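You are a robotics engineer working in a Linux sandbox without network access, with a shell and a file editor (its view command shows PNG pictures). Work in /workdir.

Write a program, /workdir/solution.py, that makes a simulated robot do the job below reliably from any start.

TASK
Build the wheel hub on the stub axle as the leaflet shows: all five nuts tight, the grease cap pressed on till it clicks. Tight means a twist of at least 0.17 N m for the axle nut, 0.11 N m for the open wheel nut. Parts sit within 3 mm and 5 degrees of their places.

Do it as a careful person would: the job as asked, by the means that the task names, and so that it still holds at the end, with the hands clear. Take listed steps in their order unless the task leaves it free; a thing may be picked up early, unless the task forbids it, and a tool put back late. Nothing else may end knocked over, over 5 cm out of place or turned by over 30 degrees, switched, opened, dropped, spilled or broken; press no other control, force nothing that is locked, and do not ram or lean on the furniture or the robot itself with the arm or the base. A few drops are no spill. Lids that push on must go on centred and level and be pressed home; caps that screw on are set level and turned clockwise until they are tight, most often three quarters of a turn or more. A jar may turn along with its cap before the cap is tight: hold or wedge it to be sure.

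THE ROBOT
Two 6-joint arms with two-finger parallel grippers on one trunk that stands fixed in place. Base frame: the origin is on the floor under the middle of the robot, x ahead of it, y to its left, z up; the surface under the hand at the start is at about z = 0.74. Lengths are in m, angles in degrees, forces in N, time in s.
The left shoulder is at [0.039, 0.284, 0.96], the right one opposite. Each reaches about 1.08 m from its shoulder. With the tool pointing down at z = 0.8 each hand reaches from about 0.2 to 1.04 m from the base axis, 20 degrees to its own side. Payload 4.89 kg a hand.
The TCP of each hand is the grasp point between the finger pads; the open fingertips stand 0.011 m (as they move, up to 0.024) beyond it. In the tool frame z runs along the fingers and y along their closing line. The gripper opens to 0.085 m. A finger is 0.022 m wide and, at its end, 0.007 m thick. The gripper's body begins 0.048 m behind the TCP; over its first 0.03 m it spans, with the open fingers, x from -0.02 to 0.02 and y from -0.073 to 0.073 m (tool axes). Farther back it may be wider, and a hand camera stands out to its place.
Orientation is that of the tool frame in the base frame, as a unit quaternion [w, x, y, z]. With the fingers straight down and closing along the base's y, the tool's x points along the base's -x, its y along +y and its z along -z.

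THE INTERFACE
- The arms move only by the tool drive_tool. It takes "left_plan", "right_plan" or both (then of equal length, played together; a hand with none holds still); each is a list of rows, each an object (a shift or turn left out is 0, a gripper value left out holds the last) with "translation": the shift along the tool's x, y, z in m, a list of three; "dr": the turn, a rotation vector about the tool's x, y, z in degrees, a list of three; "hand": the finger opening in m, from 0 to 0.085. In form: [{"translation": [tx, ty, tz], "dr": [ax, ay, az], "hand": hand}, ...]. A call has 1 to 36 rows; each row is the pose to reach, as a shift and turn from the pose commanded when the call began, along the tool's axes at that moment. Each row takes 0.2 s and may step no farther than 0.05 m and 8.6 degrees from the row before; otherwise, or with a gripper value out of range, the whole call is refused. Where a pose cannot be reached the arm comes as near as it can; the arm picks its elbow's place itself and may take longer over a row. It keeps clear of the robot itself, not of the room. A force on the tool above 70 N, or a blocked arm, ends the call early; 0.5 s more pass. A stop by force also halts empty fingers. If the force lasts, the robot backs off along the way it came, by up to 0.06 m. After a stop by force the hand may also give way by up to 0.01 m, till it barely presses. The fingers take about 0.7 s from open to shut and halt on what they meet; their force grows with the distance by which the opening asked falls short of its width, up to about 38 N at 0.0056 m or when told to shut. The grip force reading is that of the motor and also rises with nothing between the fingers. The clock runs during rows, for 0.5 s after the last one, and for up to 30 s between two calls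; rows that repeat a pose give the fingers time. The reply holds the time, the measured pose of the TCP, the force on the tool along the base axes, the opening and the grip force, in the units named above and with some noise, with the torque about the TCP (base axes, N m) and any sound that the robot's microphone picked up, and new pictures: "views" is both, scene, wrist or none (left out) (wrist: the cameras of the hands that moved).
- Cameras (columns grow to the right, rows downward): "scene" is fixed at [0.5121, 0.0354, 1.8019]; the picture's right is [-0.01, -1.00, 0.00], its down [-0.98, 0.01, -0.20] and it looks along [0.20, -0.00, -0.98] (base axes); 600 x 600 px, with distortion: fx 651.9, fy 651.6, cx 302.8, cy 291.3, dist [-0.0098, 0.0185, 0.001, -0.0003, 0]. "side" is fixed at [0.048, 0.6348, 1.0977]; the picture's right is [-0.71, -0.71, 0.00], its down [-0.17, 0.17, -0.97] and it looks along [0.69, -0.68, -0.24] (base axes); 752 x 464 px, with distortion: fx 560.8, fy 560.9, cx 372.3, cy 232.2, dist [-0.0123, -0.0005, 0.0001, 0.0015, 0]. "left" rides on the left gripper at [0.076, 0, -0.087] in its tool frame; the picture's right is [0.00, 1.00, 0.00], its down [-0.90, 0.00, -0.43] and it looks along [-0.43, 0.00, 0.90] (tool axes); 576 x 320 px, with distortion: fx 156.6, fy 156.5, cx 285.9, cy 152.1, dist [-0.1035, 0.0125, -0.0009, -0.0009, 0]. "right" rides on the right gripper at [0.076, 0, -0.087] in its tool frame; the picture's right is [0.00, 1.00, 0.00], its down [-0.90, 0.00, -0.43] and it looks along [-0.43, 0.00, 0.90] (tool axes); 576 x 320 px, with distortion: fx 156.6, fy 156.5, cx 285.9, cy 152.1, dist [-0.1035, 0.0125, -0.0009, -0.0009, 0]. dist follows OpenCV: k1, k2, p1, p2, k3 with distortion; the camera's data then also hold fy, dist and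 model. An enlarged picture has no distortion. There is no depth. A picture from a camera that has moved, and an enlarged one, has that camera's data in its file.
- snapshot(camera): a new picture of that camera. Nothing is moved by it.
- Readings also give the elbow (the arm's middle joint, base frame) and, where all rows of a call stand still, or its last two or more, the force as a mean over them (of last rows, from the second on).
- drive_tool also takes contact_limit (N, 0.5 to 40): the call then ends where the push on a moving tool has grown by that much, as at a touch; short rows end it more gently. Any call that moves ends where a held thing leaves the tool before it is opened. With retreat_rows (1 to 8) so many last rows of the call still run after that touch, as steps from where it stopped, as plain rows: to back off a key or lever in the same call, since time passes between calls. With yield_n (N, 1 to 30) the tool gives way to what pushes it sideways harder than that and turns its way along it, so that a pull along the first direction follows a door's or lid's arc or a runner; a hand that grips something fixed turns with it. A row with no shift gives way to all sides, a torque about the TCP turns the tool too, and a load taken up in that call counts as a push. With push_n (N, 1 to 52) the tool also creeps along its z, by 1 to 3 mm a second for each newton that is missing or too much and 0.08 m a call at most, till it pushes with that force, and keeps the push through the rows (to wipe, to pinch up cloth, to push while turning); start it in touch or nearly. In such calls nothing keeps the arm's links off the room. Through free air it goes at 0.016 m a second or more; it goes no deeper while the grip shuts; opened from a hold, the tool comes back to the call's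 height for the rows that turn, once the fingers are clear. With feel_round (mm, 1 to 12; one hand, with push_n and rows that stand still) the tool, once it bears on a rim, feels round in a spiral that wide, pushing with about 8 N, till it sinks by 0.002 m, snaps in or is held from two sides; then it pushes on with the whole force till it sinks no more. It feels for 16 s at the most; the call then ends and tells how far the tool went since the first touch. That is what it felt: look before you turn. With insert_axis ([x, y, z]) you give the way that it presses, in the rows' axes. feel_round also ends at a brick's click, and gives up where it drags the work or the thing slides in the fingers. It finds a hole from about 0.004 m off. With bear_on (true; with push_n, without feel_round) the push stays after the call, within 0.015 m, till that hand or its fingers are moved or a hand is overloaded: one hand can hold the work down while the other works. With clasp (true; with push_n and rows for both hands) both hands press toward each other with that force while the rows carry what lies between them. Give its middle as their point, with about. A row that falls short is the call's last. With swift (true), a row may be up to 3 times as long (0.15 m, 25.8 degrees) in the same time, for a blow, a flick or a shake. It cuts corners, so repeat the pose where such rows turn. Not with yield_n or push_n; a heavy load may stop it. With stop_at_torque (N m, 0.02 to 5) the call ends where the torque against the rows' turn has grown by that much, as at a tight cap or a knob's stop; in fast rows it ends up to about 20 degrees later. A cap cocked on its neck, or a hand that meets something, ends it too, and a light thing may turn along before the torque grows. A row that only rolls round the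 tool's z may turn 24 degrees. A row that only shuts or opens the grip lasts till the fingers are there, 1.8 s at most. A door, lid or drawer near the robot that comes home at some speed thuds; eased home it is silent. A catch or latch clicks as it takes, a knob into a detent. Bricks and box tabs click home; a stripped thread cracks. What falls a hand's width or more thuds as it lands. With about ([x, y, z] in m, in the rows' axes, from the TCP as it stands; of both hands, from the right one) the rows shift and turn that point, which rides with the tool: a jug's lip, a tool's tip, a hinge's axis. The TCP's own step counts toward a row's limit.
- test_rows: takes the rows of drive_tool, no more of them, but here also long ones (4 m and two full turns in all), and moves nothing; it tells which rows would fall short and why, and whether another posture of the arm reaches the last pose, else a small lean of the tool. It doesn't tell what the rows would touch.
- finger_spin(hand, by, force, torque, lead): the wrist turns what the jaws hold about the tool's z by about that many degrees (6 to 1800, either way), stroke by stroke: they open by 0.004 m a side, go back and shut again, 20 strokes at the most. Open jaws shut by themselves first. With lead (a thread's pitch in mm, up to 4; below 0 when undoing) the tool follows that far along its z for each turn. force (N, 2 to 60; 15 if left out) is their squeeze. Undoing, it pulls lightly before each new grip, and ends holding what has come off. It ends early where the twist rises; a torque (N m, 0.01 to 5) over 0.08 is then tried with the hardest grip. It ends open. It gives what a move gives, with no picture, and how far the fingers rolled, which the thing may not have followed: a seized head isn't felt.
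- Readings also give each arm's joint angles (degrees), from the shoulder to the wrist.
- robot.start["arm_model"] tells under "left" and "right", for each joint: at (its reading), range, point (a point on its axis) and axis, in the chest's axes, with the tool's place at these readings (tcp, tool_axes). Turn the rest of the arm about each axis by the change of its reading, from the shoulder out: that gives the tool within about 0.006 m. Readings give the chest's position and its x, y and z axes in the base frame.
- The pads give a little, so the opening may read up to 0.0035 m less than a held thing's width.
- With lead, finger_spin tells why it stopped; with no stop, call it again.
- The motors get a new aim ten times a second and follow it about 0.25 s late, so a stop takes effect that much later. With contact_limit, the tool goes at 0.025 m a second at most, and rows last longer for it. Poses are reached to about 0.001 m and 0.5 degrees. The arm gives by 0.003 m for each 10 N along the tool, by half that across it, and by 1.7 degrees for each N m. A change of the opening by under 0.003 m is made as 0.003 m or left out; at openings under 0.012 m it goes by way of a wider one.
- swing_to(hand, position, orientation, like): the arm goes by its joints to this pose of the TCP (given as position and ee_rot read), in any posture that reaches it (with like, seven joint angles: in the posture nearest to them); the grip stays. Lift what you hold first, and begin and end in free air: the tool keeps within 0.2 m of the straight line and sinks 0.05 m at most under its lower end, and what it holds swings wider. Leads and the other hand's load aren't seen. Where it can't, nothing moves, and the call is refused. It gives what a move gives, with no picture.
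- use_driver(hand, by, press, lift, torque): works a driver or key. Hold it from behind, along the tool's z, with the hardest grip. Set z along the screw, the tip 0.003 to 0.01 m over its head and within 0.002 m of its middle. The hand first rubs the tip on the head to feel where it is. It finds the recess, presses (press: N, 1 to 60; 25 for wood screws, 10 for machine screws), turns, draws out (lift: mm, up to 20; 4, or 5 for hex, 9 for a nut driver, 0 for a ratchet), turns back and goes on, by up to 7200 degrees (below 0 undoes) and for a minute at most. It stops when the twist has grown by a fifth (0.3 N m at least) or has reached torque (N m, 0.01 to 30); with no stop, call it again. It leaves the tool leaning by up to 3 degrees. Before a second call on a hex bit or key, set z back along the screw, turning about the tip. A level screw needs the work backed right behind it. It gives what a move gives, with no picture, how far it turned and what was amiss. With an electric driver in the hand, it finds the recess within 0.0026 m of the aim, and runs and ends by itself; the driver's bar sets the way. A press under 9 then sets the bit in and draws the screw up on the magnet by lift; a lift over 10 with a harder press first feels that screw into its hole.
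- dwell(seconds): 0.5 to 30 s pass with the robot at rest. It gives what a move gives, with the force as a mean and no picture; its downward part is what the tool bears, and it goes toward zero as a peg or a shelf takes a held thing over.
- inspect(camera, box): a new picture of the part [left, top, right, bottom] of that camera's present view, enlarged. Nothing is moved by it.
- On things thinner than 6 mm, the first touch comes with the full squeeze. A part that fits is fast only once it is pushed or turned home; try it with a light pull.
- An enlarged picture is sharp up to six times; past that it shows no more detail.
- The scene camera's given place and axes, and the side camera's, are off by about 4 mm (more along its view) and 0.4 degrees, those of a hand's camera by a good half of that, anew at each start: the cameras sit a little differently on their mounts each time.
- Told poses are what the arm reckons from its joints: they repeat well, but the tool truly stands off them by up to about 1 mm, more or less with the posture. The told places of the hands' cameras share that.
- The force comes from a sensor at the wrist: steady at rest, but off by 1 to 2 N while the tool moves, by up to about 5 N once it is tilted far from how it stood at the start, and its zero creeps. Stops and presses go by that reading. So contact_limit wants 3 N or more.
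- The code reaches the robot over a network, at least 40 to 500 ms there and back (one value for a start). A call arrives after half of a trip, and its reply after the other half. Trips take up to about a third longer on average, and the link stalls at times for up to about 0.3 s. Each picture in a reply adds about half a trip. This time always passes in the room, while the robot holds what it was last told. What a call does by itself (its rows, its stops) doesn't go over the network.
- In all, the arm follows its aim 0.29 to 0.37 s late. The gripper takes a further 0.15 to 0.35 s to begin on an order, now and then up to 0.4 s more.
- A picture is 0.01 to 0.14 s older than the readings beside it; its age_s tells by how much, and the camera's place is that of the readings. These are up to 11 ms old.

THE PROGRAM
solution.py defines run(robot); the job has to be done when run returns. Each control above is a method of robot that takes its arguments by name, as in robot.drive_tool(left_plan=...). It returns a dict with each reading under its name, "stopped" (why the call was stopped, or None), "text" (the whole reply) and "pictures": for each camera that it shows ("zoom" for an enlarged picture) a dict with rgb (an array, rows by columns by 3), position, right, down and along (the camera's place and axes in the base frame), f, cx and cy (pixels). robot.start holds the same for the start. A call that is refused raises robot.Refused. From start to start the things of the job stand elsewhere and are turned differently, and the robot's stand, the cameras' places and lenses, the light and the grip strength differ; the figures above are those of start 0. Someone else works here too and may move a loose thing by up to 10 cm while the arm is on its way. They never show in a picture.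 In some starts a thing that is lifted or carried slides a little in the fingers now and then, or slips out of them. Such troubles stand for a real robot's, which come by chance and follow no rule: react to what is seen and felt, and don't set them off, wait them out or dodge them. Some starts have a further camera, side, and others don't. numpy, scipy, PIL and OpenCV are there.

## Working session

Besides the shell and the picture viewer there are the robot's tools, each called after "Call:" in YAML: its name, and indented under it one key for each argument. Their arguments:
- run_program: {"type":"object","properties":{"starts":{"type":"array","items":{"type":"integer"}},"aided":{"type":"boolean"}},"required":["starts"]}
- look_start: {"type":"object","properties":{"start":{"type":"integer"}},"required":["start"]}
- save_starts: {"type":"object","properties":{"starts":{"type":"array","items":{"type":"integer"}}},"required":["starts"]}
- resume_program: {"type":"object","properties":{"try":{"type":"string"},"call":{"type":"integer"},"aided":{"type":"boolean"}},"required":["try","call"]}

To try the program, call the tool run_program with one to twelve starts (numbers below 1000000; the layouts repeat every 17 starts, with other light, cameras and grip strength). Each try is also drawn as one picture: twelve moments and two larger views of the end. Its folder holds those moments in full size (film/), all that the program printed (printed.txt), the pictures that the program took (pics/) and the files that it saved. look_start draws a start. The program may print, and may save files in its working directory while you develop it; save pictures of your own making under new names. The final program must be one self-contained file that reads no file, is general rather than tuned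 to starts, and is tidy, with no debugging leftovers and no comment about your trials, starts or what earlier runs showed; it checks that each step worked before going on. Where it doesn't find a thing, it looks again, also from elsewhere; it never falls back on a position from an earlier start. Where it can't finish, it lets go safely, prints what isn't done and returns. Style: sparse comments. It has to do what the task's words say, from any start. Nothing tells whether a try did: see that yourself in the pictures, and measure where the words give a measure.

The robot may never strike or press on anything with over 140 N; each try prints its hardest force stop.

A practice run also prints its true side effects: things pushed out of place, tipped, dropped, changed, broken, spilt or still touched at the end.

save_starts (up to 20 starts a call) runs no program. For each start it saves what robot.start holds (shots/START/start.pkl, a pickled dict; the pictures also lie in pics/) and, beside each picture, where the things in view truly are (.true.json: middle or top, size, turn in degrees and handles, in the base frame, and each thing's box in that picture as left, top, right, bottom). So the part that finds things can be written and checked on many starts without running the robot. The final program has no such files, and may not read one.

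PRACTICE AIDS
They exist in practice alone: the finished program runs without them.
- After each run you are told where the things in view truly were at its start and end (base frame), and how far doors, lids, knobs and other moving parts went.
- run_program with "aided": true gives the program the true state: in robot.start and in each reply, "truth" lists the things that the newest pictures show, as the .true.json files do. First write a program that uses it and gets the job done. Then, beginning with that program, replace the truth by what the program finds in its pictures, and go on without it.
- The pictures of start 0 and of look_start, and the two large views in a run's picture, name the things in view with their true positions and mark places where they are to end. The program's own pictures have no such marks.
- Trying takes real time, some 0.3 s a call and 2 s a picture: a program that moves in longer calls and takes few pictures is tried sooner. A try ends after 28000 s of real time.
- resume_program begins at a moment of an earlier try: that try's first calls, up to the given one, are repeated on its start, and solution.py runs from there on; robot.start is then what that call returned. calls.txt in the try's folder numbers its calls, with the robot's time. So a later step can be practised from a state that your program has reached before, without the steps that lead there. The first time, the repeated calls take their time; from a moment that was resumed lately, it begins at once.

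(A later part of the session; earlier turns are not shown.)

```bash
cd /workdir && grep -v "^    \[(" runs/009_start0/printed.txt | cut -c1-330 | tail -12; echo; grep -v "^    \[(" runs/010_start0/printed.txt | cut -c1-260 | sed -n '1,8p;26,42p'; echo; grep -v "^    \[(" runs/011_start0/printed.txt | cut -c1-330 | sed -n '14,40p'
```

```text
    held <axle nut [-0.1  0.  28.5] yaw 90.0 lean [ 0.1 -0.1] m 0.95> world <axle nut [764.8 -20.3 770.8] yaw -6.4 lean [-0.1  0.1] m 0.95>
[11] 196.4 L drive_ n4   [765.3 -20.3 893.5] yaw -96.5 [ 0.2 -0. ] F [ 0.  -0.7 -1.3] T [ 0.09 -0.02  0.  ] w 24.0 g 38.2 
[12] 200.0 L drive_ n14   [721.7  99.8 893. ] yaw -0.2 [-0.3 -0.2] F [-0.2 -2.1 -0.2] T [ 0.32 -0.03  0.02] w 24.0 g 37.8 
    held <axle nut [-0.1  0.  28.6] yaw 90.1 lean [ 0.2 -0.1] m 1.00> world <axle nut [721.9  99.7 864.4] yaw 89.7 lean [-0.4 -0.2] m 1.00>
[14] 201.6 L drive_ n3   [720.8  99.6 880.4] yaw -0.2 [-0.3 -0.2] F [-0.3 -1.5  0.8] T [ 0.22 -0.04  0.03] w 24.0 g 37.6 
[15] 204.7 L drive_ n18  {'contact_limit': 5} [720.2  99.7 871.4] yaw -0.2 [-0.2 -0.1] F [-0.3 -1.3  0.6] T [0.21 0.   0.02] w 24.0 g 37.8 stopped in row 13 (left hand): the force on the tool changed by as much as was asked; the commanded pose now lies on the row's line, as far along as the tool got
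[16] 205.8 L dwell   {'seconds': 0.5} [720.2  99.6 871.4] yaw -0.2 [-0.2 -0.1] F [-2.2 -1.   0.8] T [0.21 0.03 0.02] w 24.0 g 38.1 
    bottom at <axle nut [720.4  99.5 842.8] yaw 89.7 lean [-0.4 -0.2] m 1.00>
[18] 273.2 L finger   {'hand': 'left', 'by': 1800, 'lead': 1.5, 'torque': 0.25} [720.6  99.6 868.2] yaw -169.4 [0.6 0.7] F [-0.1 -1.1 -0.2] T [0.13 0.01 0.01] w 36.0 g 0.0 fingers rolled: 1070.0 | strokes: 7
[20] 337.6 L finger   {'hand': 'left', 'by': 1800, 'lead': 1.5, 'torque': 0.25} [719.7  99.4 865.4] yaw -169.4 [ 0.8 -0.4] F [ 0.2 -0.1 -0.2] T [-0.01  0.01  0.02] w 36.0 g 0.0 fingers rolled: 900.0 | strokes: 6
[22] 373.2 L finger   {'hand': 'left', 'by': 1800, 'lead': 1.5, 'torque': 0.25} [720.   99.5 864.1] yaw -30.5 [0.7 0. ] F [ 0.2 -1.   0.2] T [ 0.14  0.04 -0.01] w 36.0 g 0.1 fingers rolled: 199.0 | strokes: 4 | stopped: the twist at the wrist rose to the torque asked for
[24] 386.8 L finger   {'hand': 'left', 'by': 1800, 'lead': 1.5, 'torque': 0.25} [719.9  99.6 864.1] yaw -32.6 [0.6 0.1] F [ 0.7 -0.4  0.1] T [0.05 0.1  0.  ] w 36.0 g 0.0 fingers rolled: 0.0 | strokes: 2 | stopped: the twist at the wrist rose to the torque asked for

[1] 388.6 L drive_ n1 h0  [720.   99.5 864.4] yaw -32.6 [0.6 0.1] F [ 0.7 -0.4  0.2] T [-0.02  0.1  -0.06] w 24.0 g 38.1 
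[2] 390.0 L drive_ n3   [720.   99.5 864.4] yaw -32.6 [0.6 0.1] F [ 0.6 -0.4  0.3] T [ 0.07  0.1  -0.04] w 24.0 g 37.7 
[3] 391.3 L drive_ n3   [720.   99.5 864.4] yaw -33.1 [ 0.6 -0.1] F [ 0.6 -0.5  0.2] T [-0.01  0.07  0.14] w 24.0 g 37.6 
[4] 392.7 L drive_ n3   [720.   99.5 864.4] yaw -33.9 [ 0.6 -0.1] F [ 0.4 -0.6  0. ] T [0.03 0.08 0.17] w 24.0 g 37.8 
[5] 394.1 L drive_ n3   [720.   99.6 864.4] yaw -34.6 [ 0.6 -0.1] F [ 0.4 -0.6  0. ] T [0.05 0.09 0.18] w 24.0 g 38.1 
[6] 395.4 L drive_ n3   [720.   99.6 864.4] yaw -35.3 [ 0.5 -0. ] F [ 0.5 -0.6  0. ] T [0.06 0.08 0.2 ] w 24.0 g 37.5 
[7] 396.8 L drive_ n3   [720.   99.6 864.4] yaw -36.1 [ 0.5 -0. ] F [ 0.5 -0.6  0. ] T [0.02 0.09 0.19] w 24.0 g 37.7 
[8] 398.2 L drive_ n3   [720.   99.6 864.4] yaw -36.8 [ 0.5 -0. ] F [ 0.5 -0.5  0.1] T [0.01 0.12 0.22] w 24.0 g 37.6 
[26] 424.3 L dwell   {'seconds': 0.5} [721.6  99.3 857.1] yaw -0.2 [-0.1 -0.1] F [ 0.5 -0.8  2. ] T [0.13 0.07 0.01] w 59.6 g 38.0 
    bottom at <grease cap [721.3  99.2 826.1] yaw 37.1 lean [-0.2 -0.9] m 0.85>
[28] 426.8 L drive_ n8  {'push_n': 10} [721.6  99.3 856.8] yaw -0.2 [-0.1 -0.1] F [-0.9 -0.3  8.7] T [0.16 0.18 0.01] w 59.6 g 37.5 
    bottom at <grease cap [721.3  99.2 825.8] yaw 37.1 lean [-0.2 -0.9] m 0.85> ['stopped', 'text', 'time', 'chest position', 'chest axes', 'truth', 'pictures']
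[30] 429.3 L drive_ n8  {'push_n': 20} [721.6  99.4 855.8] yaw -0.2 [-0.  -0.2] F [-3.7  1.  17.5] T [0.14 0.19 0.02] w 59.6 g 38.1 heard: snap
    bottom at <grease cap [721.3  99.3 824.8] yaw 37.1 lean [-0.1 -1. ] m 0.85> ['stopped', 'text', 'time', 'chest position', 'chest axes', 'heard', 'truth', 'pictures']
[32] 431.8 L drive_ n8  {'push_n': 30} [722.5  99.4 850.3] yaw -0.0 [-0.1 -0.5] F [-4.6  1.5 24.8] T [0.16 0.03 0.13] w 59.6 g 37.4 
    bottom at <grease cap [722.4  99.3 819.3] yaw 37.3 lean [-0.2 -1.2] m 0.85> ['stopped', 'text', 'time', 'chest position', 'chest axes', 'truth', 'pictures']
[34] 434.3 L drive_ n8  {'push_n': 40} [723.6  99.5 839.4] yaw 0.2 [-0.1 -0.7] F [-3.   2.1 32.6] T [0.27 0.06 0.14] w 59.2 g 35.1 
    bottom at <grease cap [723.6  99.4 808.4] yaw 37.6 lean [-0.2 -1.4] m 0.85> ['stopped', 'text', 'time', 'chest position', 'chest axes', 'truth', 'pictures']
[36] 436.8 L drive_ n8  {'push_n': 50} [724.4  99.2 824.3] yaw 0.1 [-0.2 -0.5] F [-3.6  2.9 39.8] T [0.08 0.36 0.05] w 58.8 g 36.4 
    bottom at <grease cap [724.3  99.  793.3] yaw 37.4 lean [-0.4 -1.2] m 0.85> ['stopped', 'text', 'time', 'chest position', 'chest axes', 'truth', 'pictures']
[38] 439.1 L drive_ n1 h75  [724.3  99.2 824.3] yaw 0.1 [-0.2 -0.5] F [ 0.3 -0.2  1.1] T [-0.01  0.05  0.01] w 75.2 g 0.0 
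[39] 441.3 L drive_ n7   [721.9  99.4 875.2] yaw 0.1 [-0.2 -0. ] F [ 0.3 -0.4  0.1] T [ 0.04  0.04 -0.01] w 75.2 g 0.0 
[40] 442.7 L drive_ n1 h85  [721.9  99.3 875.1] yaw 0.1 [-0.2 -0. ] F [ 0.1 -0.4  0.1] T [ 0.07  0.03 -0.01] w 85.3 g 0.1 
    locate <grease cap [721.   99.3 824.9] yaw 0.0 lean [-0.  -0.2] m 0.90> 0.65

[13] 465.3 L drive_ n2   [659.5  66.4 872. ] yaw 28.1 [ 0.3 -0.2] F [ 0.4 -0.8  0.6] T [0.08 0.06 0.01] w 18.8 g 37.3 
    held <wheel nut [ 0.4  0.  31.6] yaw 89.8 lean [ 0.1 -0.1] m 0.98> world <wheel nut [659.2  66.3 840.4] yaw 118.2 lean [ 0.2 -0.3] m 0.98>
    locate <stud [660.6  67.5 802.7] yaw -0.0 lean [0. 0.] m 0.56> 0.29
[16] 467.0 L drive_ n3   [660.2  67.5 859.7] yaw 28.1 [ 0.2 -0.2] F [ 0.1 -0.5  0.3] T [0.05 0.02 0.  ] w 18.8 g 37.8 
[17] 469.4 L drive_ n20  {'contact_limit': 5} [660.4  66.8 854.9] yaw 28.1 [0.2 0.1] F [-0.1 -0.2  0.3] T [ 0.01 -0.02  0.01] w 18.8 g 37.6 stopped in row 9 (left hand): the force on the tool changed by as much as was asked; the commanded pose now lies on the row's line, as far along as the tool got
[18] 470.5 L dwell   {'seconds': 0.5} [660.5  67.3 855. ] yaw 28.1 [0.1 0.3] F [-0.8 -0.8  0.2] T [-0.03  0.09  0.01] w 18.8 g 37.7 
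    bottom at <wheel nut [660.   67.2 823.5] yaw 118.3 lean [0.1 0.1] m 0.98>
[20] 530.9 L finger   {'hand': 'left', 'by': 1800, 'lead': 1.5, 'torque': 0.16} [659.   66.8 848.8] yaw -171.6 [ 0.1 -0.3] F [-0.1 -0.4  0.7] T [0.04 0.02 0.  ] w 29.1 g 0.1 fingers rolled: 920.0 | strokes: 6
[22] 595.1 L finger   {'hand': 'left', 'by': 1800, 'lead': 1.5, 'torque': 0.16} [658.2  68.6 845.1] yaw -171.3 [-0.6 -0.7] F [-0.6 -0.8  0.6] T [ 0.07 -0.09 -0.03] w 29.1 g 0.1 fingers rolled: 900.0 | strokes: 6
[24] 643.0 L finger   {'hand': 'left', 'by': 1800, 'lead': 1.5, 'torque': 0.16} [658.1  68.9 842.5] yaw -109.6 [-0.8 -0.4] F [ 0.  -1.1  0.3] T [ 0.03 -0.02 -0.01] w 29.1 g 0.0 fingers rolled: 482.0 | strokes: 5 | stopped: the twist at the wrist rose to the torque asked for
[26] 644.5 L drive_ n1 h0  [658.2  68.9 842.5] yaw -109.7 [-0.8 -0.4] F [ 0.3 -0.4  0.2] T [ 0.01  0.02 -0.02] w 19.2 g 37.5 
[27] 645.9 L drive_ n3   [658.2  68.9 842.5] yaw -109.7 [-0.8 -0.4] F [ 0.6 -0.2  0.3] T [-0.02 -0.01 -0.02] w 19.2 g 37.8 
[28] 647.3 L drive_ n3   [658.   69.4 842.5] yaw -111.0 [-0.9 -0.3] F [-1.2  1.2  0.8] T [ 0.1  -0.02  0.16] w 18.8 g 37.2 
[29] 648.7 L drive_ n3   [658.1  69.1 842.5] yaw -112.6 [-0.7 -0.3] F [-1.4  3.1  0.4] T [ 0.06 -0.15  0.2 ] w 18.8 g 37.8 
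[30] 650.0 L drive_ n3   [658.1  69.  842.5] yaw -113.7 [-0.7 -0.3] F [-1.2  3.6  0.1] T [-0.02 -0.06  0.18] w 18.8 g 37.7 
[31] 651.4 L drive_ n3   [657.9  69.4 842.6] yaw -115.3 [-0.6 -0.3] F [-1.7  2.   0.1] T [ 0.11 -0.03  0.27] w 19.2 g 37.9 
[32] 652.8 L drive_ n3   [657.5  69.6 842.6] yaw -116.7 [-0.6 -0.6] F [-1.7  4.   0.2] T [0.07 0.04 0.4 ] w 19.2 g 37.6 
[33] 654.1 L drive_ n3   [657.5  69.6 842.6] yaw -118.2 [-0.7 -0.3] F [-4.3  5.6  1.8] T [0.25 0.02 0.55] w 19.6 g 37.8 
[34] 655.5 L drive_ n3   [657.2  69.8 842.4] yaw -120.1 [-0.6 -0.2] F [-4.4  4.9  1.7] T [0.27 0.11 0.51] w 19.6 g 37.1 
[35] 656.9 L drive_ n3   [657.1  69.6 842.5] yaw -121.1 [-0.7 -0.1] F [-6.2  6.2  1.8] T [0.17 0.19 0.52] w 20.0 g 37.4 
[36] 658.3 L drive_ n3   [657.1  69.1 842.5] yaw -123.1 [-0.8 -0.3] F [-7.2  6.4  1.8] T [0.09 0.12 0.51] w 20.4 g 37.4 
[37] 659.6 L drive_ n3   [657.   68.3 842.4] yaw -124.7 [-0.5 -0.3] F [-7.   5.7  1.4] T [0.09 0.18 0.48] w 20.4 g 37.8 
[38] 661.0 L drive_ n3   [657.1  68.2 842.4] yaw -126.1 [-0.9 -0.2] F [-8.7  3.6  2. ] T [0.13 0.19 0.48] w 20.8 g 37.7 
[39] 662.4 L drive_ n3   [657.1  67.8 842.4] yaw -127.9 [-0.7 -0.1] F [-10.5   3.8   2.1] T [0.09 0.17 0.48] w 20.8 g 38.0 
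[40] 663.8 L drive_ n3   [657.2  68.2 842.3] yaw -129.2 [-1.  -0.3] F [-9.8  1.2  2.6] T [0.27 0.07 0.42] w 21.2 g 37.5 
[41] 665.1 L drive_ n3   [657.4  68.4 842.3] yaw -130.8 [-0.9 -0.3] F [-9.1  2.3  1.8] T [-0.01  0.14  0.42] w 21.2 g 37.4 
[42] 666.5 L drive_ n3   [657.5  68.6 842.3] yaw -132.2 [-0.8 -0.4] F [-8.5  2.1  2.2] T [0.07 0.24 0.38] w 21.2 g 37.6 
```

```bash
cd /workdir && df -h . | tail -1; du -sh runs/012_start17 runs/008_start0; ls runs/012_start17 runs/012_start17/pics | head -60; python3 - <<'E'
import pickle
for i in range(17):
    s=pickle.load(open(f'/workdir/shots/{i}/start.pkl','rb'))
    print(i, s['chest position'], s['arm_model']['left']['point'][0], s['arm_model']['right']['point'][0], list(s['pictures']), s['pictures']['scene']['position'])
E
```

```text
/dev/vda        252G  1.9G   80G   3% /
26M	runs/012_start17
18M	runs/008_start0
runs/012_start17:
calls.txt
dbg_001_fingers.jpg
dbg_002_fingers.jpg
film
film.png
pics
printed.txt
solution.py
truth.pkl
view_001.pkl
view_002.pkl
view_005.pkl
view_006.pkl
view_007.pkl
view_008.pkl
view_009.pkl
view_010.pkl
view_011.pkl
view_012.pkl
view_013.pkl
view_014.pkl
view_015.pkl
view_016.pkl
view_017.pkl
view_018.pkl
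view_019.pkl
view_020.pkl
view_021.pkl
view_023.pkl
view_024.pkl
view_025.pkl
view_026.pkl

runs/012_start17/pics:
000_left.json
000_left.png
000_right.json
000_right.png
000_scene.json
000_scene.png
000_side.json
000_side.png
001_zoom.json
001_zoom.png
002_zoom.json
002_zoom.png
006_zoom.json
006_zoom.png
007_zoom.json
007_zoom.png
008_zoom.json
008_zoom.png
009_zoom.json
009_zoom.png
010_zoom.json
010_zoom.png
011_zoom.json
011_zoom.png
012_zoom.json
0 [-0.0001, 0.0, 0.9601] [0.06, 0.42, 0.0] [0.06, -0.42, 0.0] ['scene', 'right', 'left', 'side'] [0.5121 0.0354 1.8019]
1 [-0.0, 0.0, 0.9599] [0.06, 0.42, 0.0] [0.06, -0.42, 0.0] ['scene', 'right', 'left', 'side'] [0.4801 0.2005 1.8015]
2 [0.0, 0.0002, 0.9599] [0.06, 0.42, 0.0] [0.06, -0.42, 0.0] ['scene', 'right', 'left', 'side'] [0.6185 0.2271 1.8439]
3 [0.0002, -0.0001, 0.96] [0.06, 0.42, 0.0] [0.06, -0.42, 0.0] ['scene', 'right', 'left', 'side'] [0.5151 0.3985 1.792 ]
4 [-0.0, -0.0001, 0.96] [0.06, 0.42, 0.0] [0.06, -0.42, 0.0] ['scene', 'right', 'left', 'side'] [ 0.2614 -0.0299  2.167 ]
5 [0.0001, 0.0, 0.96] [0.06, 0.42, 0.0] [0.06, -0.42, 0.0] ['scene', 'right', 'left', 'side'] [0.5432 0.0518 1.8426]
6 [0.0, 0.0002, 0.9601] [0.06, 0.42, 0.0] [0.06, -0.42, 0.0] ['scene', 'right', 'left', 'side'] [ 0.5415 -0.1307  1.7686]
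7 [-0.0002, 0.0001, 0.9601] [0.06, 0.42, 0.0] [0.06, -0.42, 0.0] ['scene', 'right', 'left', 'side'] [0.6852 0.1653 1.8838]
8 [-0.0001, -0.0001, 0.96] [0.06, 0.42, 0.0] [0.06, -0.42, 0.0] ['scene', 'right', 'left', 'side'] [ 0.5463 -0.1225  1.8026]
9 [-0.0001, -0.0, 0.9601] [0.06, 0.42, 0.0] [0.06, -0.42, 0.0] ['scene', 'right', 'left', 'side'] [ 0.4828 -0.1355  1.7899]
10 [-0.0, 0.0001, 0.96] [0.06, 0.42, 0.0] [0.06, -0.42, 0.0] ['scene', 'right', 'left', 'side'] [ 0.3591 -0.0832  2.1346]
11 [0.0, -0.0001, 0.96] [0.06, 0.42, 0.0] [0.06, -0.42, 0.0] ['scene', 'right', 'left', 'side'] [ 0.5756 -0.1787  1.824 ]
12 [-0.0, -0.0001, 0.9602] [0.06, 0.42, 0.0] [0.06, -0.42, 0.0] ['scene', 'right', 'left', 'side'] [0.9503 0.0231 1.8514]
13 [-0.0, -0.0001, 0.96] [0.06, 0.42, 0.0] [0.06, -0.42, 0.0] ['scene', 'right', 'left', 'side'] [ 0.4529 -0.0536  1.8249]
14 [-0.0, 0.0, 0.9599] [0.06, 0.42, 0.0] [0.06, -0.42, 0.0] ['scene', 'right', 'left', 'side'] [0.3955 0.276  1.827 ]
15 [-0.0, -0.0, 0.96] [0.06, 0.42, 0.0] [0.06, -0.42, 0.0] ['scene', 'right', 'left', 'side'] [ 0.2037 -0.1194  2.1022]
16 [0.0001, -0.0002, 0.9599] [0.06, 0.42, 0.0] [0.06, -0.42, 0.0] ['scene', 'right', 'left', 'side'] [0.5454 0.3232 1.8021]
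```

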